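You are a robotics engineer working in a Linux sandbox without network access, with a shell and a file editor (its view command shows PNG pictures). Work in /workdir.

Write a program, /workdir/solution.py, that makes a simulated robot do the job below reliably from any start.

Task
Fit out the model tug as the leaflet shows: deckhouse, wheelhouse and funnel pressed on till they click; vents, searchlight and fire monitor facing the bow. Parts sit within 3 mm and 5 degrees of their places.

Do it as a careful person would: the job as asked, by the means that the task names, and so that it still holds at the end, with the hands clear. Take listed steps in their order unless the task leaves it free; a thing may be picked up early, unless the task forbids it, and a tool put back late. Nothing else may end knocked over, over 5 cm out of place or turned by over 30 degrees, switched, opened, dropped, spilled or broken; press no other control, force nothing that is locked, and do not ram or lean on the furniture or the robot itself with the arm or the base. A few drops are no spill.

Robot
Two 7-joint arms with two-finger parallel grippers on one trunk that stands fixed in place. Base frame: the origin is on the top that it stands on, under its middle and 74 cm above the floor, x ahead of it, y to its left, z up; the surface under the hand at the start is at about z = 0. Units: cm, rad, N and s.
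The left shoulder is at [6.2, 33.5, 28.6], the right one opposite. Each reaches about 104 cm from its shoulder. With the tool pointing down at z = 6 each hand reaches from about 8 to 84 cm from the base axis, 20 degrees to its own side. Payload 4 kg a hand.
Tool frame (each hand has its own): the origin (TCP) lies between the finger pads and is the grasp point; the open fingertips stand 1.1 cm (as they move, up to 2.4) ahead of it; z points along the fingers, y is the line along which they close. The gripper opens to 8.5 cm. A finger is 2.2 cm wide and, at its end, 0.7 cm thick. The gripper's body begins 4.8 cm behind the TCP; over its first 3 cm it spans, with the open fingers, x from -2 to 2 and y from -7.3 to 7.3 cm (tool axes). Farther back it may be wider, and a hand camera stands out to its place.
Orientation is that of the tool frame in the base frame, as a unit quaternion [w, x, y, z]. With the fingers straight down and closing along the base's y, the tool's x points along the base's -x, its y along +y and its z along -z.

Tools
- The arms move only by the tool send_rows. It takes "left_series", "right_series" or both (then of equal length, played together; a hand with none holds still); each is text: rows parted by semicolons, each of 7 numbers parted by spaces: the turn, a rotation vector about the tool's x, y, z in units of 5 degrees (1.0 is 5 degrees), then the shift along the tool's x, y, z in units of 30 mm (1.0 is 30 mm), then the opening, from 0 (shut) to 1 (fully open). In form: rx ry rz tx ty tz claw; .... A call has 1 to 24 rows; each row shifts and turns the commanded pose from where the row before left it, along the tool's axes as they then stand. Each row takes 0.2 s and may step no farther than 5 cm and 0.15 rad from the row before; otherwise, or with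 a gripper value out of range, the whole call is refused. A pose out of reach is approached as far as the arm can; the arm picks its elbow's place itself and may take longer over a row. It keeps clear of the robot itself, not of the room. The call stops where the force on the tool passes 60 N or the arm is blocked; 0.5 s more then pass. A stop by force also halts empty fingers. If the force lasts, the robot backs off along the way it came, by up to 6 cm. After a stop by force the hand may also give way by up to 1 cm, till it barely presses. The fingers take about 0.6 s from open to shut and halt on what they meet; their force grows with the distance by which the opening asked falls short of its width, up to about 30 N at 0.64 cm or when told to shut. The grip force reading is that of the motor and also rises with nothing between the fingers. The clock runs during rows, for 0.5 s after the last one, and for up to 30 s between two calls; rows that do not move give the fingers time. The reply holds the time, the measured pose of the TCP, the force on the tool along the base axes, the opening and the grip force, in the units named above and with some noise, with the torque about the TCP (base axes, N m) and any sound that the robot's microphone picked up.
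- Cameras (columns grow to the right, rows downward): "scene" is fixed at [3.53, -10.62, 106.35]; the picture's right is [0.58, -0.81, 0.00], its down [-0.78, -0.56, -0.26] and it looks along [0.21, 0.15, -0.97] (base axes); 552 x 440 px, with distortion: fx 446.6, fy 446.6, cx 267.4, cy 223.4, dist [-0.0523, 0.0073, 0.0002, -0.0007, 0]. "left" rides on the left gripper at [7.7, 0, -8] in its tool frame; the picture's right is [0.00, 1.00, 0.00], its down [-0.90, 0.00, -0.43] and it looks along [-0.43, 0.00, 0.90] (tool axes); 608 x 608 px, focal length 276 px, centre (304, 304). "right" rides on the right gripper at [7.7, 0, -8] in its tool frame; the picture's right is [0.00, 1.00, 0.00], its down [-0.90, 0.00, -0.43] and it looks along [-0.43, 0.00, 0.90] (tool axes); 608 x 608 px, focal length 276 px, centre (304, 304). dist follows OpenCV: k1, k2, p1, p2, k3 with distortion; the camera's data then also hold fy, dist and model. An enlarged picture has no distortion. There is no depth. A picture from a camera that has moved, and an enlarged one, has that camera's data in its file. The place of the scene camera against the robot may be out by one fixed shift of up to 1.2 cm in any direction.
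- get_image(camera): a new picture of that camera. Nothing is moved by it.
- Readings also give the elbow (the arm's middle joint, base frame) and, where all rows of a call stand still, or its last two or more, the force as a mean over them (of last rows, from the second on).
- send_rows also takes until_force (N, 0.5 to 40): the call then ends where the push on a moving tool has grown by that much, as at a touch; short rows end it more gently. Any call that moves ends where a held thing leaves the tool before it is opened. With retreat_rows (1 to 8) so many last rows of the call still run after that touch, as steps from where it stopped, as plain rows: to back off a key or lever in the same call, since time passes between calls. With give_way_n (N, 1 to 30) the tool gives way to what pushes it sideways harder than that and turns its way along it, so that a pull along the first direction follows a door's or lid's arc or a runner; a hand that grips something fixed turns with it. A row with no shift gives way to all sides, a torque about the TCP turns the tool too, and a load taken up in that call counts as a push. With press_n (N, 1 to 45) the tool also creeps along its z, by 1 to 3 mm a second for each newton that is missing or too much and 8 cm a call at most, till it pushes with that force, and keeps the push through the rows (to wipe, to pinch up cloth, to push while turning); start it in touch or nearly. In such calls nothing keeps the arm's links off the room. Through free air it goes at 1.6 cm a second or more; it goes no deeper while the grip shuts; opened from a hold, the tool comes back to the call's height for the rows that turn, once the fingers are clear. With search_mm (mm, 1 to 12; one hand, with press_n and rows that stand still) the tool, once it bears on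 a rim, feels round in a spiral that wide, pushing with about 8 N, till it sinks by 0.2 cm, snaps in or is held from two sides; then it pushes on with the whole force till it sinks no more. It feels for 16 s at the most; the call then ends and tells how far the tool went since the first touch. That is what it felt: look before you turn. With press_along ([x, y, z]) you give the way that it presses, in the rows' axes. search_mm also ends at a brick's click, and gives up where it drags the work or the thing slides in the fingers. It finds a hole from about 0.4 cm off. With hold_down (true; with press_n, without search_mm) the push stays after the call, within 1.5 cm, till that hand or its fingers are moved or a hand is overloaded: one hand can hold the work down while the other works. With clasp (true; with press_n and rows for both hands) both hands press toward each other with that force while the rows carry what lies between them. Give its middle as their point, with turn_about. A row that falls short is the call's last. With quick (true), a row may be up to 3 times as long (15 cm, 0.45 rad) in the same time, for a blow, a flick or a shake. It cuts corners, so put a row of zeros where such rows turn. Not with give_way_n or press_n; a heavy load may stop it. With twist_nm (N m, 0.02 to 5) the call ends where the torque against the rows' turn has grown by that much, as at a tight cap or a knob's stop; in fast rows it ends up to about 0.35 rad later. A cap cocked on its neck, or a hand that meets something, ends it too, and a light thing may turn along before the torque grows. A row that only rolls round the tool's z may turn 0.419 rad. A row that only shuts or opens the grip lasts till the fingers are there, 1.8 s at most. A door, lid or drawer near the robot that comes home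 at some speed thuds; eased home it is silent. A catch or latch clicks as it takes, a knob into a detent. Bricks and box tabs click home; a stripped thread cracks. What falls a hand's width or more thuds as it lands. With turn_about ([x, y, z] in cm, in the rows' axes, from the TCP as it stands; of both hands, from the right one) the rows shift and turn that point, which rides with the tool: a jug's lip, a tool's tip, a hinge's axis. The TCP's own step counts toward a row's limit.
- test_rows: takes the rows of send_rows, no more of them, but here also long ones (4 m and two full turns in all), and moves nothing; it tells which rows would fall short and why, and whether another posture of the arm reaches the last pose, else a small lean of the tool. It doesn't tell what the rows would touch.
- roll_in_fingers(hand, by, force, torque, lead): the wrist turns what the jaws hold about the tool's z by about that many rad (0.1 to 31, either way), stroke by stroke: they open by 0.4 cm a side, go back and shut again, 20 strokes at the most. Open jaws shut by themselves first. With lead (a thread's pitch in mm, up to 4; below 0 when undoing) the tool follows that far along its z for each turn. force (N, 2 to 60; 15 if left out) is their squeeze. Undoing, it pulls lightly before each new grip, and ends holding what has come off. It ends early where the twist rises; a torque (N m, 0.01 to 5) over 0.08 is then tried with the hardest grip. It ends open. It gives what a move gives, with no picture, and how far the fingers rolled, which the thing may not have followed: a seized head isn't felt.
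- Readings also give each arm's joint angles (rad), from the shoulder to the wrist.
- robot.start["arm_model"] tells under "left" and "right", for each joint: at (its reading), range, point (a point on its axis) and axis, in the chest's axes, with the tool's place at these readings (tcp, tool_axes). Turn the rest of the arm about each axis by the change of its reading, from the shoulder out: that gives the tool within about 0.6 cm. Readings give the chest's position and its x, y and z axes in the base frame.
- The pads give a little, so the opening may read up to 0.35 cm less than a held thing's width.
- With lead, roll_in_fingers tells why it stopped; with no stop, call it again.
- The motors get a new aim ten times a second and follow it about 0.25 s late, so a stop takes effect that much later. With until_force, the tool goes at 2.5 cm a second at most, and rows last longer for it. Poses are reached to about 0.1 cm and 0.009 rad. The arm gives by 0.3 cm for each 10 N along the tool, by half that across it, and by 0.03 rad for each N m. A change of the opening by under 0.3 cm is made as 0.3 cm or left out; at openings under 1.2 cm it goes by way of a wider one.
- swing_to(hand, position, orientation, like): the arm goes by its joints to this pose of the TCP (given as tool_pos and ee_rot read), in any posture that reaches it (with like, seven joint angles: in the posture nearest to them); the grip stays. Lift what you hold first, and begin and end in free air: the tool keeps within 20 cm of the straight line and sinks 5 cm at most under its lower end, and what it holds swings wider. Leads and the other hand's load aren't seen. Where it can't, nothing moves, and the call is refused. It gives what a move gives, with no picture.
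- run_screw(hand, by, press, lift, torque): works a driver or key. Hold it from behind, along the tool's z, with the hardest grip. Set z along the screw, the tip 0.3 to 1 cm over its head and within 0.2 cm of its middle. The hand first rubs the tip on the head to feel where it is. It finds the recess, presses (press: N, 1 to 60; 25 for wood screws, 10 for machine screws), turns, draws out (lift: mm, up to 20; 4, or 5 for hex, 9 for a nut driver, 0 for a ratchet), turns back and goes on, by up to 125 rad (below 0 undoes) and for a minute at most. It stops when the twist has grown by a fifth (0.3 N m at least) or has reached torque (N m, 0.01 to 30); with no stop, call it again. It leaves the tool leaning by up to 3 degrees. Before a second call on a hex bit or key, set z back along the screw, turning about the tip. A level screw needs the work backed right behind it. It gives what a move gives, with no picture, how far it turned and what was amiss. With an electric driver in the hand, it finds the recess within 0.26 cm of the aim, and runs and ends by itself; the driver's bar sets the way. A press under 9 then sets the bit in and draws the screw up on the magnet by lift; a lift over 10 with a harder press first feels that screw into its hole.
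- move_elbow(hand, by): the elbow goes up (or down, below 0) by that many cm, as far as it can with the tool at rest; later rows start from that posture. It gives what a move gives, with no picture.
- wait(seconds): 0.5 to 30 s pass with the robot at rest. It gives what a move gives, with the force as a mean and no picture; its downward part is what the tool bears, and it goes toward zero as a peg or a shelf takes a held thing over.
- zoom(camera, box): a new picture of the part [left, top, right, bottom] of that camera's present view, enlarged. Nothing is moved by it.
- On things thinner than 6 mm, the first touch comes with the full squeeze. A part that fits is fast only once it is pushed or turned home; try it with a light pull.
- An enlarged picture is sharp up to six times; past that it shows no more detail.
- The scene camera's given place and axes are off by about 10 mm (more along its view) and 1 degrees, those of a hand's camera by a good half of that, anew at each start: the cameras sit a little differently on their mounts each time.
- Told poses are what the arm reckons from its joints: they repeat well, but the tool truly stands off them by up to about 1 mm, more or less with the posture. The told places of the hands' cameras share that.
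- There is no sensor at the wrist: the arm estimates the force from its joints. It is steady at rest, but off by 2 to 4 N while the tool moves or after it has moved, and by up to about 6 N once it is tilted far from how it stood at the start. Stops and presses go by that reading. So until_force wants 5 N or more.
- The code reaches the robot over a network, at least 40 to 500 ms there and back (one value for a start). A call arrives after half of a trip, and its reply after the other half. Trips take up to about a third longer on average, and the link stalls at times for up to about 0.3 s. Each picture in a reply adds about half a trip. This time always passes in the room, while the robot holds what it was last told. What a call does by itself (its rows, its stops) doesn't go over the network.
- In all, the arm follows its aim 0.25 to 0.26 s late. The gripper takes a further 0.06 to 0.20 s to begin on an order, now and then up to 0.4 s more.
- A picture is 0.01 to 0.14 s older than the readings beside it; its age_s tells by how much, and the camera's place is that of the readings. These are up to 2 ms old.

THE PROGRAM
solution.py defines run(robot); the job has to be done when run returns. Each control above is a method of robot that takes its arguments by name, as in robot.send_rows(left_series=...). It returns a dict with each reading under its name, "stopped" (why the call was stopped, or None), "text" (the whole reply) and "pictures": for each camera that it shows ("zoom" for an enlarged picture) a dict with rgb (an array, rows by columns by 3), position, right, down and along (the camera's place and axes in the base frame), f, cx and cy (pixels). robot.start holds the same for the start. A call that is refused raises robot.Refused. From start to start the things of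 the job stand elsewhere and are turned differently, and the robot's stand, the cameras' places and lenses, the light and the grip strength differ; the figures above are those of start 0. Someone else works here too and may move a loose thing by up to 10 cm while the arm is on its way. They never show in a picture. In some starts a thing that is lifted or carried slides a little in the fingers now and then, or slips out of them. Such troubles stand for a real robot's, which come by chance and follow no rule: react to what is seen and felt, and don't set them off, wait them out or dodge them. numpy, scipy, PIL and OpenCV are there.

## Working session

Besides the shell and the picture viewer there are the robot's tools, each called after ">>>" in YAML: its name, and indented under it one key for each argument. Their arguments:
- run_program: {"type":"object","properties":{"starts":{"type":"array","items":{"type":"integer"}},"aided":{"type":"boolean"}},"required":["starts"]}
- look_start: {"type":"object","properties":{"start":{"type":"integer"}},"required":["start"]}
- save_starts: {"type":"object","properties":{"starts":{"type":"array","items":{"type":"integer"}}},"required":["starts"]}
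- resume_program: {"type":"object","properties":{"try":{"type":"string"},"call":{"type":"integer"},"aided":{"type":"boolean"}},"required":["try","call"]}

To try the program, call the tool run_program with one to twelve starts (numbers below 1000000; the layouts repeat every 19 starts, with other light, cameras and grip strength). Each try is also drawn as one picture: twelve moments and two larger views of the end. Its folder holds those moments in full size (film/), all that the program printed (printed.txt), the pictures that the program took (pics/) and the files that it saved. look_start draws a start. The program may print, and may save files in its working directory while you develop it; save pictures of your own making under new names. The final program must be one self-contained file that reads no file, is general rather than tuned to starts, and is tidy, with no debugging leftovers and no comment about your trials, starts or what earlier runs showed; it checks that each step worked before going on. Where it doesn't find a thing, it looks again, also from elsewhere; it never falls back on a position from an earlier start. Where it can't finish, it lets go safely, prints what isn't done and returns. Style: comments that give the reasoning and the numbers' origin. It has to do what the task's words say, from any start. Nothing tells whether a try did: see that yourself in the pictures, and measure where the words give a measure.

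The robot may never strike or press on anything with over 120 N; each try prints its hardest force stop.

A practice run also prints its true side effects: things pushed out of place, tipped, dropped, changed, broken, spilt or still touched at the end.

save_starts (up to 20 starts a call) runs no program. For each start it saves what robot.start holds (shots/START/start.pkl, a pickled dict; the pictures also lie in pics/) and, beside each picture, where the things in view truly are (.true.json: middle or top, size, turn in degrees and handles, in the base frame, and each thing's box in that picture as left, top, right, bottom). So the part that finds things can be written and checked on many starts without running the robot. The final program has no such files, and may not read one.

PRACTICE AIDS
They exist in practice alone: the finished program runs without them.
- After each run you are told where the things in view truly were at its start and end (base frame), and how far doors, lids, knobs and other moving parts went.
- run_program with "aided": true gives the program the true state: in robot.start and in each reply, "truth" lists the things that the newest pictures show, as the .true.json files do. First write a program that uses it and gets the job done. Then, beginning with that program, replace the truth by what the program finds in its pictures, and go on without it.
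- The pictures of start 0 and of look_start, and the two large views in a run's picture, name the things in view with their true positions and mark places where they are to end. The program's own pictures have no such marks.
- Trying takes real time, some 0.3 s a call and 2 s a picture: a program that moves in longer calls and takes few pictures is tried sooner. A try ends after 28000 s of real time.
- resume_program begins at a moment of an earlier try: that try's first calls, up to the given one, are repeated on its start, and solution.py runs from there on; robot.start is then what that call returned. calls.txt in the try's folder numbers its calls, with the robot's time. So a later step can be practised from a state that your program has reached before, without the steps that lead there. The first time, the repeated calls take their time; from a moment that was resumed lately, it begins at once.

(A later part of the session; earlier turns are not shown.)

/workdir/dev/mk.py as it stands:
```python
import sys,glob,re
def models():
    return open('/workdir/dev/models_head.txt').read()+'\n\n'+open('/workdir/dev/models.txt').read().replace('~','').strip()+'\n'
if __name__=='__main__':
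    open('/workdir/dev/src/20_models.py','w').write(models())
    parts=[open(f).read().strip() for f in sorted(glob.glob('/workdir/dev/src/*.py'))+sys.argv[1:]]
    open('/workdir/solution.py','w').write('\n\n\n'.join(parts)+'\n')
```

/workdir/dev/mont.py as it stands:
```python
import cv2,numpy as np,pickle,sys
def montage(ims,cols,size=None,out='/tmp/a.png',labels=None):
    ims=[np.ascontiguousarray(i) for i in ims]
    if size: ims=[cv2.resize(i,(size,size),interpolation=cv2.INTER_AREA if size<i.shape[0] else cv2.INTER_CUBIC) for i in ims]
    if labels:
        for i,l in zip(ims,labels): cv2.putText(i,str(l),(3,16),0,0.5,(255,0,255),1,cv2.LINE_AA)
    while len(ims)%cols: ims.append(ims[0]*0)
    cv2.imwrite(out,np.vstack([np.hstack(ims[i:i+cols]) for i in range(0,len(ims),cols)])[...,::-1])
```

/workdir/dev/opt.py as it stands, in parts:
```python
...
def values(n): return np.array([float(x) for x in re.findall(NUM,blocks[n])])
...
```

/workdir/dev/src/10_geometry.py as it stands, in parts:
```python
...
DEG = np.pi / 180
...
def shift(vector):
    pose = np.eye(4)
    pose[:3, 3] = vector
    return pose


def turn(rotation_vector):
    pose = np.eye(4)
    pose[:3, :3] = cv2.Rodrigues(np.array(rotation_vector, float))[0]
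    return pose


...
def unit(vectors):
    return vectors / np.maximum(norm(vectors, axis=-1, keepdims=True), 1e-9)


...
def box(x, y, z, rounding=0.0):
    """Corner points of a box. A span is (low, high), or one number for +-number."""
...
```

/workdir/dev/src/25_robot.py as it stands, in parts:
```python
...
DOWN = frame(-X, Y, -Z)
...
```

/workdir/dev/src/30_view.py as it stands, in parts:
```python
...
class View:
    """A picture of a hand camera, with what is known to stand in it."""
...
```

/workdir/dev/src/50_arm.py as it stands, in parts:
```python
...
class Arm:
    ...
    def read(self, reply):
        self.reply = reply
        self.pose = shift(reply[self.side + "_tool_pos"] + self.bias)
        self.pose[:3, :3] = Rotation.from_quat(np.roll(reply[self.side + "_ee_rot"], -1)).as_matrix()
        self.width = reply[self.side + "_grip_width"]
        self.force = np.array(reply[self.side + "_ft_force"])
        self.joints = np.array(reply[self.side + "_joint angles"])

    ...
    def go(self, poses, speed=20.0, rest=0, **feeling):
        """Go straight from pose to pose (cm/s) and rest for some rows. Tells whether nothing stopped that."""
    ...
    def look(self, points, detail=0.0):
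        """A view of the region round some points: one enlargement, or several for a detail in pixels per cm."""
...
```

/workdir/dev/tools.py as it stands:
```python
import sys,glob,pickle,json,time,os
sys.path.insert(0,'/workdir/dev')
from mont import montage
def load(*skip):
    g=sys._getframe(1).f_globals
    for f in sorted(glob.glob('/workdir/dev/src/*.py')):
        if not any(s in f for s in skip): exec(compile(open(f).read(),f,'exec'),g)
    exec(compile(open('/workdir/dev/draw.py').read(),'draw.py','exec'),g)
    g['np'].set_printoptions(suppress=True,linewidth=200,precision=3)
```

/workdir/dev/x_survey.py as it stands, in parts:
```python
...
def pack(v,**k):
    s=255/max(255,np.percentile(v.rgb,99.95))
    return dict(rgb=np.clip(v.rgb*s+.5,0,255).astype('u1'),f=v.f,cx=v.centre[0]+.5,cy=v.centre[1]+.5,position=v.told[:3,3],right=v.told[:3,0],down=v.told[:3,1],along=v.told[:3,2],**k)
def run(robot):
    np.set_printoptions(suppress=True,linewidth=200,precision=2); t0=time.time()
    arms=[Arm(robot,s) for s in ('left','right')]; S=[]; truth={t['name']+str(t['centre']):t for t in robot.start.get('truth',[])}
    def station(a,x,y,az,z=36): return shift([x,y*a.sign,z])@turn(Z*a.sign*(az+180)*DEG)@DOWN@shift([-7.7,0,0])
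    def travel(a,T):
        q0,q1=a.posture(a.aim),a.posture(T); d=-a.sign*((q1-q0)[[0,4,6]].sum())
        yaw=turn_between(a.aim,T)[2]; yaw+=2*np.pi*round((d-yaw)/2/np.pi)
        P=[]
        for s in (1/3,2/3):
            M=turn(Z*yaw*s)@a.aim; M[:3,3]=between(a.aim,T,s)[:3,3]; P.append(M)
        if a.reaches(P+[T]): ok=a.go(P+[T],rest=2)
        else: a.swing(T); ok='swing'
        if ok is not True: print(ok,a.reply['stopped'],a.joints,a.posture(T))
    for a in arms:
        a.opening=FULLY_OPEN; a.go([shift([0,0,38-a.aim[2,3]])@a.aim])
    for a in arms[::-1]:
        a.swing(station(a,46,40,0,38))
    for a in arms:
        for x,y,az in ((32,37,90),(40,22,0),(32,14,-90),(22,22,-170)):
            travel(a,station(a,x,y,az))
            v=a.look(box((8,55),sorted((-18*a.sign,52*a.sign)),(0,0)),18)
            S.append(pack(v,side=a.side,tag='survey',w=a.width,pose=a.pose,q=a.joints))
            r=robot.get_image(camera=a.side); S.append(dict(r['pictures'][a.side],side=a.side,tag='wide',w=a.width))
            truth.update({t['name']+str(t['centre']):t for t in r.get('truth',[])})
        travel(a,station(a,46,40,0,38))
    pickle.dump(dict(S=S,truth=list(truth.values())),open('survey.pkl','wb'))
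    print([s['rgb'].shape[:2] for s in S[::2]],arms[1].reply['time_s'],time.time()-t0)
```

```bash
cd /workdir/dev; python3 - <<'E'
from tools import *
load()
D=pickle.load(open(glob.glob('../runs/007_start0/room.pkl')[0],'rb'))
print({t['name']:(t['centre'],t['size']) for s in D['S'] for t in s['truth'] or []})
montage([s['rgb'] for s in D['S']],3)
E
```

```text
{'tug hull on its plinth': ([22.8, 0.5, 3.8], [30.0, 10.0, 7.6]), 'wheelhouse roof': ([36.4, -39.3, 1.8], [4.4, 4.4, 1.8]), 'brass searchlight': ([18.3, -19.1, 1.2], [1.3, 1.2, 2.4]), 'red fire monitor': ([37.8, -20.0, 2.2], [2.2, 1.1, 2.5]), 'yellow mast': ([31.9, -19.3, 5.0], [1.3, 4.2, 10.0]), 'cowl vent': ([18.9, 31.2, 2.5], [1.3, 1.5, 3.2]), 'green anchor windlass': ([15.8, -24.0, 0.9], [2.0, 3.0, 2.0]), 'blue towing winch': ([33.2, 12.4, 1.2], [2.6, 3.6, 2.8]), 'orange lifeboat': ([39.6, 15.7, 1.5], [2.0, 5.0, 2.1]), 'flagstaff': ([23.6, 21.1, 3.6], [2.5, 1.1, 5.4]), 'white deckhouse': ([37.7, 27.9, 2.5], [12.0, 4.8, 3.2]), 'brown wheelhouse': ([26.3, -36.3, 2.4], [3.8, 3.8, 3.0]), 'yellow funnel': ([22.1, 25.6, 3.2], [2.8, 2.8, 4.6]), 'wheelhouse board': ([29.8, -30.0, 0.8], [20.0, 22.0, 1.6]), 'tug leaflet': ([57.4, -6.0, 13.3], [42.0, 19.3, 26.5])}
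```

View /tmp/a.png

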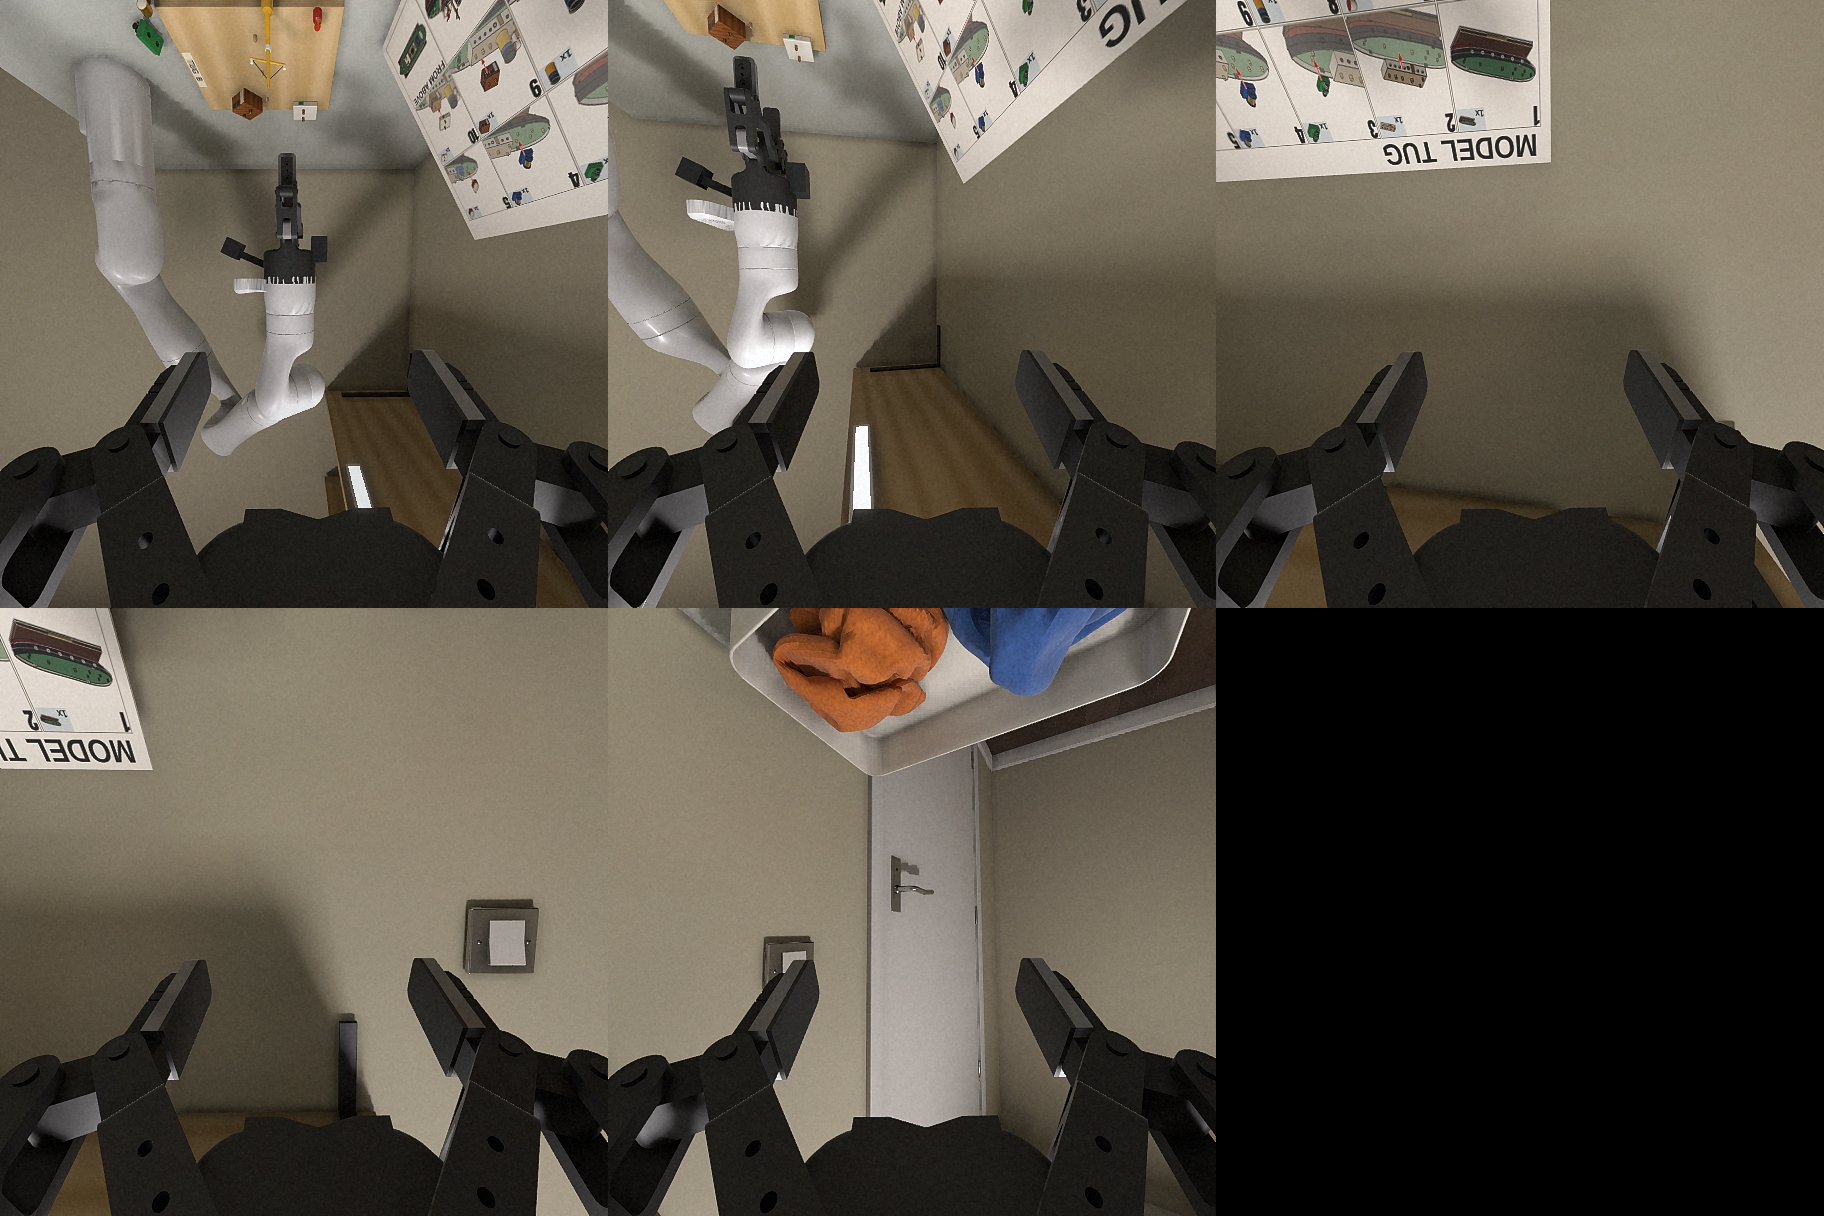

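```bash
cd /workdir/dev; python3 - <<'E'
from tools import *
load()
D=pickle.load(open(glob.glob('../runs/007_start0/room.pkl')[0],'rb')); V=[View(s) for s in D['S']]
def ray(v,uv): return v.camera[:3,3],unit(v.camera[:3,:3]@np.append((np.array(uv)-v.centre)/v.f,1))
def tri(*obs):
    A=np.zeros((3,3));b=np.zeros(3)
    for i,uv in obs:
        o,d=ray(V[i],uv); M=np.eye(3)-np.outer(d,d); A+=M; b+=M@o
    return np.linalg.solve(A,b)
def hit(i,uv,k,val):
    o,d=ray(V[i],uv); return o+d*(val-o[k])/d[k]
print('shelf',tri((0,(328,391)),(1,(246,368))),'corner',tri((0,(415,170)),(1,(329,143))),hit(0,(415,170),2,0),'lamp',tri((0,(354,466)),(1,(254,426))))
c=hit(0,(415,170),2,0)
print(hit(0,(328,391),1,c[1]),hit(1,(246,368),1,c[1]),'left end',hit(3,(348,505),0,c[0]),'switch',hit(3,(500,330),0,c[0]))
for k in range(19):
    for c in ('scene','left','right'):
        t=json.load(open(f'../shots/{k}/pics/000_{c}.true.json'))
        t=t if isinstance(t,list) else t.get('things',t)
        for x in t:
            if 'basket' in x['name'] or 'shirt' in x['name']: print(k,x['name'],x.get('centre'),x.get('size'),x.get('yaw'))
E
```

```text
shelf [ 43.306 -67.753  67.209] corner [ 69.034 -70.249  -0.321] [ 68.708 -69.721   0.   ] lamp [ 45.633 -34.588  67.747]
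[ 43.682 -69.721  67.755] [ 43.02  -69.721  68.137] left end [68.708 35.841 67.849] switch [68.708 54.267 44.188]
```

```bash
cd /workdir/dev; python3 - <<'E'
t=open('x_survey.py').read()
t=t.replace("a.go([shift([0,0,38-a.aim[2,3]])@a.aim])","a.go([shift([31-a.aim[0,3],26*a.sign-a.aim[1,3],0])@a.aim]) or print(a.reply['stopped'])")
t=t.replace("station(a,46,40,0,38)","station(a,31,47,90,32)")
t=t.replace("""        travel(a,station(a,31,47,90,32))
""","""        h=[t for t in truth.values() if 'hull' in t['name']][0]['centre']
        for az in (-140,-20,100):
            T=shift([h[0],h[1],20])@turn(Z*a.sign*(az+180)*DEG)@DOWN@shift([-2.5,0,0])
            travel(a,T)
            v=a.look(box(15,15,(6,6))+[h[0],h[1],0],18)
            S.append(pack(v,side=a.side,tag='hull',w=a.width,pose=a.pose,q=a.joints))
        travel(a,station(a,31,47,90,32))
""")
t=t.replace("print([s['rgb'].shape[:2] for s in S[::2]],","print(")
open('x_survey.py','w').write(t)
E
python3 mk.py x_survey.py
```

```text
(no output)
```

>>> run_program:
  starts: [190,191,192,193,194,195,196,197,198,199,200,201]
  aided: true

```text
start 190: the program ran to its end; ended at 99 s after 114 calls; force stops 0; side effects: none; picture: runs/008_start190/film.png
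truly, at the start (base frame, cm): tug hull on its plinth middle [22.8, 0.5, 3.8], turned 6.0 degrees; wheelhouse roof middle [36.4, -39.3, 1.8], turned 180.0 degrees; brass searchlight middle [18.3, -19.1, 1.2], turned 98.0 degrees; red fire monitor middle [37.8, -20.0, 2.2], turned 83.0 degrees; yellow mast middle [31.9, -19.3, 5.0], turned 76.0 degrees; cowl vent middle [28.5, 36.7, 2.5], turned -46.0 degrees; cowl vent middle [18.9, 31.2, 2.5], turned -27.0 degrees; green anchor windlass middle [15.8, -24.0, 0.9], turned 14.0 degrees; blue towing winch middle [33.2, 12.4, 1.2], turned -101.0 degrees; orange lifeboat middle [39.6, 15.7, 1.5], turned 13.0 degrees; flagstaff middle [23.6, 21.1, 3.6], turned -90.0 degrees; white deckhouse middle [37.7, 27.9, 2.5], turned 77.0 degrees; brown wheelhouse middle [26.3, -36.3, 2.4], turned -136.0 degrees; yellow funnel middle [22.1, 25.6, 3.2], turned -102.0 degrees; tug leaflet middle [57.4, -6.0, 13.3], turned -92.0 degrees; deckhouse board middle [29.8, 27.0, 0.8], turned -90.0 degrees
truly, at the end (base frame, cm): tug hull on its plinth middle [22.8, 0.5, 3.8], turned 6.0 degrees; wheelhouse roof middle [36.4, -39.3, 1.8], turned 180.0 degrees; brass searchlight middle [18.3, -19.1, 1.2], turned 98.0 degrees; red fire monitor middle [37.8, -20.0, 2.2], turned 83.0 degrees; yellow mast middle [31.9, -19.3, 5.0], turned 76.0 degrees; cowl vent middle [28.5, 36.7, 2.5], turned -46.0 degrees; cowl vent middle [18.9, 31.2, 2.5], turned -27.0 degrees; green anchor windlass middle [15.8, -24.0, 0.9], turned 14.0 degrees; blue towing winch middle [33.2, 12.4, 1.2], turned -101.0 degrees; orange lifeboat middle [39.6, 15.7, 1.5], turned 13.0 degrees; flagstaff middle [23.6, 21.1, 3.6], turned -90.0 degrees; white deckhouse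 middle [37.7, 27.9, 2.5], turned 77.0 degrees; brown wheelhouse middle [26.3, -36.3, 2.4], turned -136.0 degrees; yellow funnel middle [22.1, 25.6, 3.2], turned -102.0 degrees; blue t-shirt middle [30.9, 55.1, 3.9], its own corners (two of the hem, then the upper outer ends) [[22.8, 55.6, 0.6], [30.4, 57.4, 0.5], [32.5, 45.3, 0.5], [24.8, 62.4, 0.7]], the middle of its top edge [40.1, 49.9, 0.6], 17% lying open; wheelhouse board middle [29.8, -30.0, 0.8], turned -90.0 degrees
98.8 251.0468294620514

start 191: the program ran to its end; ended at 103 s after 118 calls; force stops 0; side effects: none; picture: runs/008_start191/film.png
truly, at the start (base frame, cm): tug hull on its plinth middle [28.8, -1.7, 3.8], turned -78.0 degrees; wheelhouse roof middle [30.1, -38.0, 1.8], turned -144.0 degrees; brass searchlight middle [23.0, -27.1, 1.2], turned -131.0 degrees; red fire monitor middle [38.0, -29.7, 2.2], turned -24.0 degrees; yellow mast middle [23.2, -22.2, 5.0], turned 72.0 degrees; cowl vent middle [46.7, 34.0, 2.5], turned -144.0 degrees; cowl vent middle [23.0, 29.5, 1.6], turned -38.0 degrees; green anchor windlass middle [44.7, -31.6, 1.9], turned -127.0 degrees; blue towing winch middle [33.6, 18.3, 2.3], turned -36.0 degrees; orange lifeboat middle [29.6, 27.8, 2.0], turned -91.0 degrees; flagstaff middle [29.5, 21.9, 3.6], turned -91.0 degrees; white deckhouse middle [42.9, 24.4, 2.5], turned 72.0 degrees; brown wheelhouse middle [32.7, -26.3, 2.4], turned -40.0 degrees; yellow funnel middle [21.9, 20.6, 1.3], turned -95.0 degrees; tug leaflet middle [59.5, -9.4, 13.3], turned -85.0 degrees; deckhouse board middle [35.8, 27.7, 0.8], turned -91.0 degrees
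truly, at the end (base frame, cm): tug hull on its plinth middle [28.8, -1.7, 3.8], turned -78.0 degrees; wheelhouse roof middle [30.1, -38.0, 1.8], turned -144.0 degrees; brass searchlight middle [23.0, -27.1, 1.2], turned -131.0 degrees; red fire monitor middle [38.0, -29.7, 2.2], turned -24.0 degrees; yellow mast middle [23.2, -22.2, 5.0], turned 72.0 degrees; cowl vent middle [46.7, 34.0, 2.5], turned -144.0 degrees; cowl vent middle [23.0, 29.5, 1.6], turned -38.0 degrees; green anchor windlass middle [44.7, -31.6, 1.9], turned -127.0 degrees; blue towing winch middle [33.6, 18.3, 2.3], turned -36.0 degrees; orange lifeboat middle [29.6, 27.8, 2.0], turned -91.0 degrees; flagstaff middle [29.5, 21.9, 3.6], turned -91.0 degrees; white deckhouse middle [42.9, 24.4, 2.5], turned 72.0 degrees; brown wheelhouse middle [32.7, -26.3, 2.4], turned -40.0 degrees; yellow funnel middle [21.9, 20.6, 1.3], turned -95.0 degrees; blue t-shirt middle [35.9, 55.1, 3.9], its own corners (two of the hem, then the upper outer ends) [[27.8, 55.6, 0.6], [35.4, 57.4, 0.5], [37.5, 45.3, 0.5], [29.8, 62.4, 0.7]], the middle of its top edge [45.1, 49.8, 0.6], 17% lying open; wheelhouse board middle [35.4, -29.5, 0.8], turned -90.0 degrees
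102.9 265.10878348350525

start 192: the program ran to its end; ended at 108 s after 114 calls; force stops 0; side effects: none; picture: runs/008_start192/film.png
truly, at the start (base frame, cm): tug hull on its plinth middle [30.7, -0.8, 3.8], turned 60.0 degrees; wheelhouse roof middle [39.4, -40.6, 1.6], turned -178.0 degrees; brass searchlight middle [33.8, -36.4, 2.1], turned 8.0 degrees; red fire monitor middle [31.6, -32.7, 2.2], turned 42.0 degrees; yellow mast middle [34.0, -21.5, 5.9], turned -32.0 degrees; cowl vent middle [24.0, 36.9, 2.5], turned 71.0 degrees; cowl vent middle [23.1, 15.3, 0.6], turned 160.0 degrees; green anchor windlass middle [22.9, -30.1, 1.6], turned -108.0 degrees; blue towing winch middle [28.0, 33.7, 2.3], turned -89.0 degrees; orange lifeboat middle [28.1, 27.5, 2.0], turned -89.0 degrees; flagstaff middle [28.1, 21.6, 3.6], turned -89.0 degrees; white deckhouse middle [46.4, 30.1, 2.3], turned 59.0 degrees; brown wheelhouse middle [41.1, -22.4, 2.4], turned -54.0 degrees; yellow funnel middle [34.7, 23.7, 3.2], turned 9.0 degrees; deckhouse board middle [34.3, 27.6, 0.8], turned -89.0 degrees; tug leaflet middle [61.4, -4.7, 13.3], turned -85.0 degrees
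truly, at the end (base frame, cm): tug hull on its plinth middle [30.7, -0.8, 3.8], turned 60.0 degrees; wheelhouse roof middle [39.4, -40.6, 1.6], turned -178.0 degrees; brass searchlight middle [33.8, -36.4, 2.1], turned 8.0 degrees; red fire monitor middle [31.6, -32.7, 2.2], turned 42.0 degrees; yellow mast middle [34.0, -21.5, 5.9], turned -32.0 degrees; cowl vent middle [24.0, 36.9, 2.5], turned 71.0 degrees; cowl vent middle [23.1, 15.3, 0.6], turned 160.0 degrees; green anchor windlass middle [22.9, -30.1, 1.6], turned -108.0 degrees; blue towing winch middle [28.0, 33.7, 2.3], turned -89.0 degrees; orange lifeboat middle [28.1, 27.5, 2.0], turned -89.0 degrees; flagstaff middle [28.1, 21.6, 3.6], turned -89.0 degrees; white deckhouse middle [46.4, 30.1, 2.3], turned 59.0 degrees; brown wheelhouse middle [41.1, -22.4, 2.4], turned -54.0 degrees; yellow funnel middle [34.7, 23.7, 3.2], turned 9.0 degrees; blue t-shirt middle [35.9, 55.1, 3.9], its own corners (two of the hem, then the upper outer ends) [[27.8, 55.6, 0.6], [35.4, 57.4, 0.5], [37.5, 45.3, 0.5], [29.8, 62.4, 0.7]], the middle of its top edge [45.1, 49.9, 0.6], 17% lying open; wheelhouse board middle [34.8, -30.0, 0.8], turned -90.0 degrees
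107.8 271.3346059322357

start 193: the program ran to its end; ended at 120 s after 114 calls; force stops 0; side effects: none; picture: runs/008_start193/film.png
truly, at the start (base frame, cm): tug hull on its plinth middle [31.3, 4.2, 3.8], turned -170.0 degrees; wheelhouse roof middle [23.5, -13.5, 1.8], turned -156.0 degrees; brass searchlight middle [31.5, -17.0, 2.1], turned -178.0 degrees; red fire monitor middle [32.2, -29.4, 2.2], turned 38.0 degrees; yellow mast middle [36.9, -9.2, 5.0], turned -73.0 degrees; cowl vent middle [22.1, 37.3, 0.6], turned 27.0 degrees; cowl vent middle [32.4, 31.9, 2.5], turned 118.0 degrees; green anchor windlass middle [38.5, -30.6, 1.7], turned 47.0 degrees; blue towing winch middle [27.5, 33.1, 2.3], turned 150.0 degrees; orange lifeboat middle [33.5, 36.0, 2.0], turned 88.0 degrees; flagstaff middle [28.9, 28.3, 3.6], turned -84.0 degrees; white deckhouse middle [41.5, 35.5, 2.5], turned -84.0 degrees; brown wheelhouse middle [36.3, -16.6, 2.4], turned -153.0 degrees; yellow funnel middle [45.3, 26.4, 3.2], turned -178.0 degrees; wheelhouse board middle [34.8, -20.0, 0.8], turned -90.0 degrees; tug leaflet middle [60.4, 12.2, 13.3], turned -91.0 degrees
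truly, at the end (base frame, cm): tug hull on its plinth middle [31.3, 4.2, 3.8], turned -170.0 degrees; wheelhouse roof middle [23.5, -13.5, 1.8], turned -156.0 degrees; brass searchlight middle [31.5, -17.0, 2.1], turned -178.0 degrees; red fire monitor middle [32.2, -29.4, 2.2], turned 38.0 degrees; yellow mast middle [36.9, -9.2, 5.0], turned -73.0 degrees; cowl vent middle [22.1, 37.3, 0.6], turned 27.0 degrees; cowl vent middle [32.4, 31.9, 2.5], turned 118.0 degrees; green anchor windlass middle [38.5, -30.6, 1.7], turned 47.0 degrees; blue towing winch middle [27.5, 33.1, 2.3], turned 150.0 degrees; orange lifeboat middle [33.5, 36.0, 2.0], turned 88.0 degrees; flagstaff middle [28.9, 28.3, 3.6], turned -84.0 degrees; white deckhouse middle [41.5, 35.5, 2.5], turned -84.0 degrees; brown wheelhouse middle [36.3, -16.6, 2.4], turned -153.0 degrees; yellow funnel middle [45.3, 26.4, 3.2], turned -178.0 degrees; deckhouse board middle [34.5, 34.8, 0.8], turned -84.0 degrees; wheelhouse board middle [34.8, -20.0, 0.8], turned -90.0 degrees
119.9 278.7040343284607

start 194: the program ran to its end; ended at 103 s after 114 calls; force stops 0; side effects: none; picture: runs/008_start194/film.png
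truly, at the start (base frame, cm): tug hull on its plinth middle [29.0, 3.7, 3.8], turned -119.0 degrees; wheelhouse roof middle [35.0, -22.7, 1.8], turned -92.0 degrees; brass searchlight middle [19.6, -23.9, 2.1], turned 11.0 degrees; red fire monitor middle [27.9, -30.5, 2.2], turned -141.0 degrees; yellow mast middle [38.2, -17.5, 5.9], turned -95.0 degrees; cowl vent middle [32.2, 22.4, 2.5], turned 9.0 degrees; cowl vent middle [17.9, 38.6, 1.6], turned 176.0 degrees; green anchor windlass middle [25.6, -24.4, 1.9], turned -101.0 degrees; blue towing winch middle [21.8, 38.6, 2.3], turned -166.0 degrees; orange lifeboat middle [28.8, 34.5, 2.0], turned -173.0 degrees; flagstaff middle [23.6, 26.1, 3.6], turned -90.0 degrees; white deckhouse middle [39.6, 37.2, 2.5], turned -123.0 degrees; brown wheelhouse middle [26.4, -35.6, 2.4], turned -101.0 degrees; yellow funnel middle [15.6, 26.9, 1.3], turned 74.0 degrees; tug leaflet middle [55.5, -1.0, 13.3], turned -92.0 degrees; deckhouse board middle [29.8, 32.0, 0.8], turned -90.0 degrees
truly, at the end (base frame, cm): tug hull on its plinth middle [29.0, 3.7, 3.8], turned -119.0 degrees; wheelhouse roof middle [35.0, -22.7, 1.8], turned -92.0 degrees; brass searchlight middle [19.6, -23.9, 2.1], turned 11.0 degrees; red fire monitor middle [27.9, -30.5, 2.2], turned -141.0 degrees; yellow mast middle [38.2, -17.5, 5.9], turned -95.0 degrees; cowl vent middle [32.2, 22.4, 2.5], turned 9.0 degrees; cowl vent middle [17.9, 38.6, 1.6], turned 176.0 degrees; green anchor windlass middle [25.6, -24.4, 1.9], turned -101.0 degrees; blue towing winch middle [21.8, 38.6, 2.3], turned -166.0 degrees; orange lifeboat middle [28.8, 34.5, 2.0], turned -173.0 degrees; flagstaff middle [23.6, 26.1, 3.6], turned -90.0 degrees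; white deckhouse middle [39.6, 37.2, 2.5], turned -123.0 degrees; brown wheelhouse middle [26.4, -35.6, 2.4], turned -101.0 degrees; yellow funnel middle [15.6, 26.9, 1.3], turned 74.0 degrees; deckhouse board middle [29.8, 32.0, 0.8], turned -90.0 degrees; wheelhouse board middle [30.2, -26.4, 0.8], turned -90.0 degrees
102.5 240.46070432662964

start 195: the program ran to its end; ended at 97 s after 114 calls; force stops 0; side effects: none; picture: runs/008_start195/film.png
truly, at the start (base frame, cm): tug hull on its plinth middle [29.9, 1.2, 3.8], turned -9.0 degrees; wheelhouse roof middle [46.1, -40.1, 1.6], turned 94.0 degrees; brass searchlight middle [45.0, -29.8, 2.1], turned 58.0 degrees; red fire monitor middle [30.7, -33.9, 2.2], turned -20.0 degrees; yellow mast middle [38.4, -47.0, 0.5], turned -41.0 degrees; cowl vent middle [21.6, 17.7, 0.6], turned -175.0 degrees; cowl vent middle [40.7, 36.5, 2.5], turned -44.0 degrees; green anchor windlass middle [27.4, -26.1, 1.9], turned 13.0 degrees; blue towing winch middle [30.1, 34.7, 2.3], turned 73.0 degrees; orange lifeboat middle [36.1, 25.0, 2.0], turned 12.0 degrees; flagstaff middle [28.6, 21.1, 3.6], turned -90.0 degrees; white deckhouse middle [41.8, 17.2, 2.5], turned -91.0 degrees; brown wheelhouse middle [43.3, -24.5, 2.4], turned -19.0 degrees; yellow funnel middle [48.8, 35.8, 1.3], turned -80.0 degrees; tug leaflet middle [59.7, 7.6, 13.3], turned -95.0 degrees; deckhouse board middle [34.8, 27.0, 0.8], turned -90.0 degrees
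truly, at the end (base frame, cm): tug hull on its plinth middle [29.9, 1.2, 3.8], turned -9.0 degrees; wheelhouse roof middle [46.1, -40.1, 1.6], turned 94.0 degrees; brass searchlight middle [45.0, -29.8, 2.1], turned 58.0 degrees; red fire monitor middle [30.7, -33.9, 2.2], turned -20.0 degrees; yellow mast middle [38.4, -47.0, 0.5], turned -41.0 degrees; cowl vent middle [21.6, 17.7, 0.6], turned -175.0 degrees; cowl vent middle [40.7, 36.5, 2.5], turned -44.0 degrees; green anchor windlass middle [27.4, -26.1, 1.9], turned 13.0 degrees; blue towing winch middle [30.1, 34.7, 2.3], turned 73.0 degrees; orange lifeboat middle [36.1, 25.0, 2.0], turned 12.0 degrees; flagstaff middle [28.6, 21.1, 3.6], turned -90.0 degrees; white deckhouse middle [41.8, 17.2, 2.5], turned -91.0 degrees; brown wheelhouse middle [43.3, -24.5, 2.4], turned -19.0 degrees; yellow funnel middle [48.8, 35.8, 1.3], turned -80.0 degrees; blue t-shirt middle [35.9, 55.1, 3.9], its own corners (two of the hem, then the upper outer ends) [[27.8, 55.6, 0.6], [35.4, 57.4, 0.5], [37.5, 45.3, 0.5], [29.8, 62.4, 0.7]], the middle of its top edge [45.1, 49.8, 0.6], 17% lying open; wheelhouse board middle [34.4, -29.8, 0.8], turned -91.0 degrees
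96.8 224.28765177726746

start 196: the program ran to its end; ended at 152 s after 114 calls; force stops 0; side effects: none; picture: runs/008_start196/film.png
truly, at the start (base frame, cm): tug hull on its plinth middle [24.9, 1.1, 3.8], turned 27.0 degrees; wheelhouse roof middle [43.0, -40.7, 1.6], turned 162.0 degrees; brass searchlight middle [38.7, -32.8, 2.1], turned -73.0 degrees; red fire monitor middle [42.8, -29.3, 2.2], turned 90.0 degrees; yellow mast middle [29.7, -38.5, 5.9], turned 157.0 degrees; cowl vent middle [36.0, 23.9, 2.5], turned 25.0 degrees; cowl vent middle [29.4, 17.0, 2.5], turned 102.0 degrees; green anchor windlass middle [34.3, -40.8, 1.6], turned -19.0 degrees; blue towing winch middle [24.4, 29.9, 2.3], turned 167.0 degrees; orange lifeboat middle [25.8, 22.9, 2.0], turned 0.0 degrees; flagstaff middle [29.3, 20.8, 3.6], turned -86.0 degrees; white deckhouse middle [42.0, 27.6, 2.5], turned -86.0 degrees; brown wheelhouse middle [27.2, -25.4, 2.4], turned -88.0 degrees; yellow funnel middle [25.4, 35.6, 3.2], turned -83.0 degrees; tug leaflet middle [61.3, 0.8, 13.3], turned -90.0 degrees; deckhouse board middle [35.1, 27.1, 0.8], turned -86.0 degrees
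truly, at the end (base frame, cm): tug hull on its plinth middle [24.9, 1.1, 3.8], turned 27.0 degrees; wheelhouse roof middle [43.0, -40.7, 1.6], turned 162.0 degrees; brass searchlight middle [38.7, -32.8, 2.1], turned -73.0 degrees; red fire monitor middle [42.8, -29.3, 2.2], turned 90.0 degrees; yellow mast middle [29.7, -38.5, 5.9], turned 157.0 degrees; cowl vent middle [36.0, 23.9, 2.5], turned 25.0 degrees; cowl vent middle [29.4, 17.0, 2.5], turned 102.0 degrees; green anchor windlass middle [34.3, -40.8, 1.6], turned -19.0 degrees; blue towing winch middle [24.4, 29.9, 2.3], turned 167.0 degrees; orange lifeboat middle [25.8, 22.9, 2.0], turned 0.0 degrees; flagstaff middle [29.3, 20.8, 3.6], turned -86.0 degrees; white deckhouse middle [42.0, 27.6, 2.5], turned -86.0 degrees; brown wheelhouse middle [27.2, -25.4, 2.4], turned -88.0 degrees; yellow funnel middle [25.4, 35.6, 3.2], turned -83.0 degrees; blue t-shirt middle [35.9, 55.1, 3.9], its own corners (two of the hem, then the upper outer ends) [[27.8, 55.6, 0.6], [35.4, 57.4, 0.5], [37.5, 45.3, 0.5], [29.8, 62.4, 0.7]], the middle of its top edge [45.1, 49.9, 0.6], 17% lying open; wheelhouse board middle [34.8, -30.0, 0.8], turned -90.0 degrees
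151.7 290.4865951538086

start 197: the program ran to its end; ended at 147 s after 114 calls; force stops 0; side effects: none; picture: runs/008_start197/film.png
truly, at the start (base frame, cm): tug hull on its plinth middle [28.0, 4.5, 3.8], turned -173.0 degrees; wheelhouse roof middle [42.7, -33.5, 1.8], turned 69.0 degrees; brass searchlight middle [48.0, -15.1, 0.6], turned -123.0 degrees; red fire monitor middle [31.3, -31.3, 2.2], turned 1.0 degrees; yellow mast middle [33.8, -21.7, 5.9], turned 89.0 degrees; cowl vent middle [35.6, 25.2, 2.5], turned 136.0 degrees; cowl vent middle [31.2, 23.2, 2.5], turned -90.0 degrees; green anchor windlass middle [25.4, -25.0, 1.9], turned -113.0 degrees; blue towing winch middle [43.4, 40.2, 2.3], turned 120.0 degrees; orange lifeboat middle [23.8, 37.0, 2.0], turned 144.0 degrees; flagstaff middle [27.5, 25.2, 3.6], turned -92.0 degrees; white deckhouse middle [40.9, 30.8, 2.5], turned -92.0 degrees; brown wheelhouse middle [40.9, -18.5, 2.4], turned -147.0 degrees; yellow funnel middle [23.1, 28.4, 3.2], turned -160.0 degrees; tug leaflet middle [59.8, 10.4, 13.3], turned -88.0 degrees; deckhouse board middle [33.9, 30.9, 0.8], turned -92.0 degrees
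truly, at the end (base frame, cm): tug hull on its plinth middle [28.0, 4.5, 3.8], turned -173.0 degrees; wheelhouse roof middle [42.7, -33.5, 1.8], turned 69.0 degrees; brass searchlight middle [48.0, -15.1, 0.6], turned -123.0 degrees; red fire monitor middle [31.3, -31.3, 2.2], turned 1.0 degrees; yellow mast middle [33.8, -21.7, 5.9], turned 89.0 degrees; cowl vent middle [35.6, 25.2, 2.5], turned 136.0 degrees; cowl vent middle [31.2, 23.2, 2.5], turned -90.0 degrees; green anchor windlass middle [25.4, -25.0, 1.9], turned -113.0 degrees; blue towing winch middle [43.4, 40.2, 2.3], turned 120.0 degrees; orange lifeboat middle [23.8, 37.0, 2.0], turned 144.0 degrees; flagstaff middle [27.5, 25.2, 3.6], turned -92.0 degrees; white deckhouse middle [40.9, 30.8, 2.5], turned -92.0 degrees; brown wheelhouse middle [40.9, -18.5, 2.4], turned -147.0 degrees; yellow funnel middle [23.1, 28.4, 3.2], turned -160.0 degrees; deckhouse board middle [33.9, 30.9, 0.8], turned -92.0 degrees; wheelhouse board middle [34.8, -25.0, 0.8], turned -90.0 degrees
147.3 303.99684953689575

start 198: the program ran to its end; ended at 96 s after 114 calls; force stops 0; side effects: none; picture: runs/008_start198/film.png
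truly, at the start (base frame, cm): tug hull on its plinth middle [29.0, 2.1, 3.8], turned -179.0 degrees; wheelhouse roof middle [46.4, -27.6, 1.7], turned 52.0 degrees; brass searchlight middle [39.0, -32.3, 2.1], turned 12.0 degrees; red fire monitor middle [21.6, -20.2, 0.4], turned -87.0 degrees; yellow mast middle [34.3, -21.2, 5.9], turned -75.0 degrees; cowl vent middle [37.0, 36.1, 2.5], turned -23.0 degrees; cowl vent middle [42.4, 20.3, 0.6], turned 15.0 degrees; green anchor windlass middle [34.5, -33.2, 1.9], turned 27.0 degrees; blue towing winch middle [22.9, 26.1, 2.0], turned 94.0 degrees; orange lifeboat middle [24.3, 40.5, 2.0], turned 109.0 degrees; flagstaff middle [28.6, 26.1, 3.6], turned -90.0 degrees; white deckhouse middle [46.0, 30.4, 2.5], turned 17.0 degrees; brown wheelhouse middle [42.4, -17.1, 2.4], turned 51.0 degrees; yellow funnel middle [25.0, 33.0, 3.2], turned -130.0 degrees; tug leaflet middle [59.9, -0.4, 13.3], turned -86.0 degrees; wheelhouse board middle [34.8, -25.0, 0.8], turned -90.0 degrees
truly, at the end (base frame, cm): tug hull on its plinth middle [29.0, 2.1, 3.8], turned -179.0 degrees; wheelhouse roof middle [46.4, -27.6, 1.7], turned 52.0 degrees; brass searchlight middle [39.0, -32.3, 2.1], turned 12.0 degrees; red fire monitor middle [21.6, -20.2, 0.4], turned -87.0 degrees; yellow mast middle [34.3, -21.2, 5.9], turned -75.0 degrees; cowl vent middle [37.0, 36.1, 2.5], turned -23.0 degrees; cowl vent middle [42.4, 20.3, 0.6], turned 15.0 degrees; green anchor windlass middle [34.5, -33.2, 1.9], turned 27.0 degrees; blue towing winch middle [22.9, 26.1, 2.0], turned 94.0 degrees; orange lifeboat middle [24.3, 40.5, 2.0], turned 109.0 degrees; flagstaff middle [28.6, 26.1, 3.6], turned -90.0 degrees; white deckhouse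 middle [46.0, 30.4, 2.5], turned 17.0 degrees; brown wheelhouse middle [42.4, -17.1, 2.4], turned 51.0 degrees; yellow funnel middle [25.0, 33.0, 3.2], turned -130.0 degrees; deckhouse board middle [34.8, 32.0, 0.8], turned -90.0 degrees; wheelhouse board middle [34.8, -25.0, 0.8], turned -90.0 degrees
95.7 252.92467784881592

start 199: the program ran to its end; ended at 145 s after 114 calls; force stops 0; side effects: none; picture: runs/008_start199/film.png
truly, at the start (base frame, cm): tug hull on its plinth middle [29.6, -5.0, 3.8], turned 145.0 degrees; wheelhouse roof middle [26.9, -29.2, 1.8], turned -171.0 degrees; brass searchlight middle [30.2, -39.7, 2.1], turned -67.0 degrees; red fire monitor middle [44.7, -32.7, 2.2], turned 107.0 degrees; yellow mast middle [40.1, -33.9, 5.9], turned -32.0 degrees; cowl vent middle [36.4, 29.0, 2.5], turned -177.0 degrees; cowl vent middle [23.4, 26.4, 2.5], turned -153.0 degrees; green anchor windlass middle [30.3, -35.1, 1.9], turned 26.0 degrees; blue towing winch middle [23.8, 17.2, 2.3], turned 56.0 degrees; orange lifeboat middle [29.6, 32.9, 2.0], turned -152.0 degrees; flagstaff middle [28.3, 20.7, 3.6], turned -88.0 degrees; white deckhouse middle [41.2, 17.3, 2.5], turned -85.0 degrees; brown wheelhouse middle [38.3, -40.2, 2.4], turned 101.0 degrees; yellow funnel middle [43.0, 30.9, 3.2], turned 39.0 degrees; wheelhouse board middle [34.8, -31.5, 0.8], turned -89.0 degrees; tug leaflet middle [61.5, 5.4, 13.3], turned -91.0 degrees
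truly, at the end (base frame, cm): tug hull on its plinth middle [29.6, -5.0, 3.8], turned 145.0 degrees; wheelhouse roof middle [26.9, -29.2, 1.8], turned -171.0 degrees; brass searchlight middle [30.2, -39.7, 2.1], turned -67.0 degrees; red fire monitor middle [44.7, -32.7, 2.2], turned 107.0 degrees; yellow mast middle [40.1, -33.9, 5.9], turned -32.0 degrees; cowl vent middle [36.4, 29.0, 2.5], turned -177.0 degrees; cowl vent middle [23.4, 26.4, 2.5], turned -153.0 degrees; green anchor windlass middle [30.3, -35.1, 1.9], turned 26.0 degrees; blue towing winch middle [23.8, 17.2, 2.3], turned 56.0 degrees; orange lifeboat middle [29.6, 32.9, 2.0], turned -152.0 degrees; flagstaff middle [28.3, 20.7, 3.6], turned -88.0 degrees; white deckhouse middle [41.2, 17.3, 2.5], turned -85.0 degrees; brown wheelhouse middle [38.3, -40.2, 2.4], turned 101.0 degrees; yellow funnel middle [43.0, 30.9, 3.2], turned 39.0 degrees; blue t-shirt middle [35.9, 55.1, 3.9], its own corners (two of the hem, then the upper outer ends) [[27.8, 55.6, 0.6], [35.4, 57.4, 0.5], [37.5, 45.3, 0.5], [29.8, 62.4, 0.7]], the middle of its top edge [45.1, 49.9, 0.6], 17% lying open; wheelhouse board middle [34.8, -31.5, 0.8], turned -89.0 degrees
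145.1 282.10700035095215

start 200: the program ran to its end; ended at 109 s after 114 calls; force stops 0; side effects: none; picture: runs/008_start200/film.png
truly, at the start (base frame, cm): tug hull on its plinth middle [29.1, 8.5, 3.8], turned 72.0 degrees; wheelhouse roof middle [40.5, -28.9, 1.8], turned -49.0 degrees; brass searchlight middle [33.1, -28.9, 2.1], turned -154.0 degrees; red fire monitor middle [25.8, -23.2, 2.2], turned 173.0 degrees; yellow mast middle [29.2, -29.6, 5.9], turned 152.0 degrees; cowl vent middle [29.8, 34.3, 2.5], turned 85.0 degrees; cowl vent middle [26.2, 28.0, 2.5], turned 25.0 degrees; green anchor windlass middle [23.3, -17.2, 1.9], turned 170.0 degrees; blue towing winch middle [23.5, 45.0, 2.3], turned -76.0 degrees; orange lifeboat middle [20.6, 36.8, 2.0], turned -127.0 degrees; flagstaff middle [21.1, 31.5, 3.6], turned -93.0 degrees; white deckhouse middle [38.1, 35.0, 2.5], turned -6.0 degrees; brown wheelhouse middle [41.7, -21.1, 2.1], turned 87.0 degrees; yellow funnel middle [35.8, 46.1, 3.2], turned 70.0 degrees; tug leaflet middle [56.8, 5.0, 13.3], turned -91.0 degrees; deckhouse board middle [27.6, 37.1, 0.8], turned -93.0 degrees
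truly, at the end (base frame, cm): tug hull on its plinth middle [29.1, 8.5, 3.8], turned 72.0 degrees; wheelhouse roof middle [40.5, -28.9, 1.8], turned -49.0 degrees; brass searchlight middle [33.1, -28.9, 2.1], turned -154.0 degrees; red fire monitor middle [25.8, -23.2, 2.2], turned 173.0 degrees; yellow mast middle [29.2, -29.6, 5.9], turned 152.0 degrees; cowl vent middle [29.8, 34.3, 2.5], turned 85.0 degrees; cowl vent middle [26.2, 28.0, 2.5], turned 25.0 degrees; green anchor windlass middle [23.3, -17.2, 1.9], turned 170.0 degrees; blue towing winch middle [23.5, 45.0, 2.3], turned -76.0 degrees; orange lifeboat middle [20.6, 36.8, 2.0], turned -127.0 degrees; flagstaff middle [21.1, 31.5, 3.6], turned -93.0 degrees; white deckhouse middle [38.1, 35.0, 2.5], turned -6.0 degrees; brown wheelhouse middle [41.7, -21.1, 2.1], turned 87.0 degrees; yellow funnel middle [35.8, 46.1, 3.2], turned 70.0 degrees; deckhouse board middle [27.6, 37.1, 0.8], turned -93.0 degrees; wheelhouse board middle [29.8, -20.0, 0.8], turned -90.0 degrees
109.0 263.5086212158203

start 201: the program ran to its end; ended at 93 s after 114 calls; force stops 0; side effects: none; picture: runs/008_start201/film.png
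truly, at the start (base frame, cm): tug hull on its plinth middle [26.5, 3.2, 3.8], turned -174.0 degrees; wheelhouse roof middle [41.4, -37.3, 1.8], turned -33.0 degrees; brass searchlight middle [32.6, -38.1, 2.1], turned -177.0 degrees; red fire monitor middle [35.9, -28.4, 2.2], turned 97.0 degrees; yellow mast middle [41.3, -27.4, 5.9], turned -12.0 degrees; cowl vent middle [23.0, 24.5, 1.6], turned 65.0 degrees; cowl vent middle [29.0, 33.2, 2.5], turned 173.0 degrees; green anchor windlass middle [23.4, -25.6, 1.9], turned 93.0 degrees; blue towing winch middle [22.3, 36.6, 1.8], turned 167.0 degrees; orange lifeboat middle [35.0, 25.8, 2.0], turned 67.0 degrees; flagstaff middle [28.6, 21.1, 3.6], turned -90.0 degrees; white deckhouse middle [42.9, 21.3, 2.5], turned -85.0 degrees; brown wheelhouse middle [39.3, -19.6, 2.4], turned -22.0 degrees; yellow funnel middle [35.0, 33.2, 3.2], turned -90.0 degrees; tug leaflet middle [62.7, -5.0, 13.3], turned -91.0 degrees; deckhouse board middle [34.8, 27.0, 0.8], turned -90.0 degrees
truly, at the end (base frame, cm): tug hull on its plinth middle [26.5, 3.2, 3.8], turned -174.0 degrees; wheelhouse roof middle [41.4, -37.3, 1.8], turned -33.0 degrees; brass searchlight middle [32.6, -38.1, 2.1], turned -177.0 degrees; red fire monitor middle [35.9, -28.4, 2.2], turned 97.0 degrees; yellow mast middle [41.3, -27.4, 5.9], turned -12.0 degrees; cowl vent middle [23.0, 24.5, 1.6], turned 65.0 degrees; cowl vent middle [29.0, 33.2, 2.5], turned 173.0 degrees; green anchor windlass middle [23.4, -25.6, 1.9], turned 93.0 degrees; blue towing winch middle [22.3, 36.6, 1.8], turned 167.0 degrees; orange lifeboat middle [35.0, 25.8, 2.0], turned 67.0 degrees; flagstaff middle [28.6, 21.1, 3.6], turned -90.0 degrees; white deckhouse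 middle [42.9, 21.3, 2.5], turned -85.0 degrees; brown wheelhouse middle [39.3, -19.6, 2.4], turned -22.0 degrees; yellow funnel middle [35.0, 33.2, 3.2], turned -90.0 degrees; blue t-shirt middle [35.9, 55.1, 3.9], its own corners (two of the hem, then the upper outer ends) [[27.8, 55.6, 0.6], [35.4, 57.4, 0.5], [37.5, 45.3, 0.5], [29.8, 62.4, 0.7]], the middle of its top edge [45.1, 49.9, 0.6], 17% lying open; wheelhouse board middle [31.5, -28.3, 0.8], turned -99.0 degrees
92.7 241.2322633266449
```

```bash
df -h /workdir | tail -1; du -sh /workdir/runs/*190; free -g
```

```text
/dev/vda        252G  3.0G   79G   4% /
98M	/workdir/runs/008_start190
               total        used        free      shared  buff/cache   available
Mem:               3           0           2           0           1           3
Swap:              0           0           0
```

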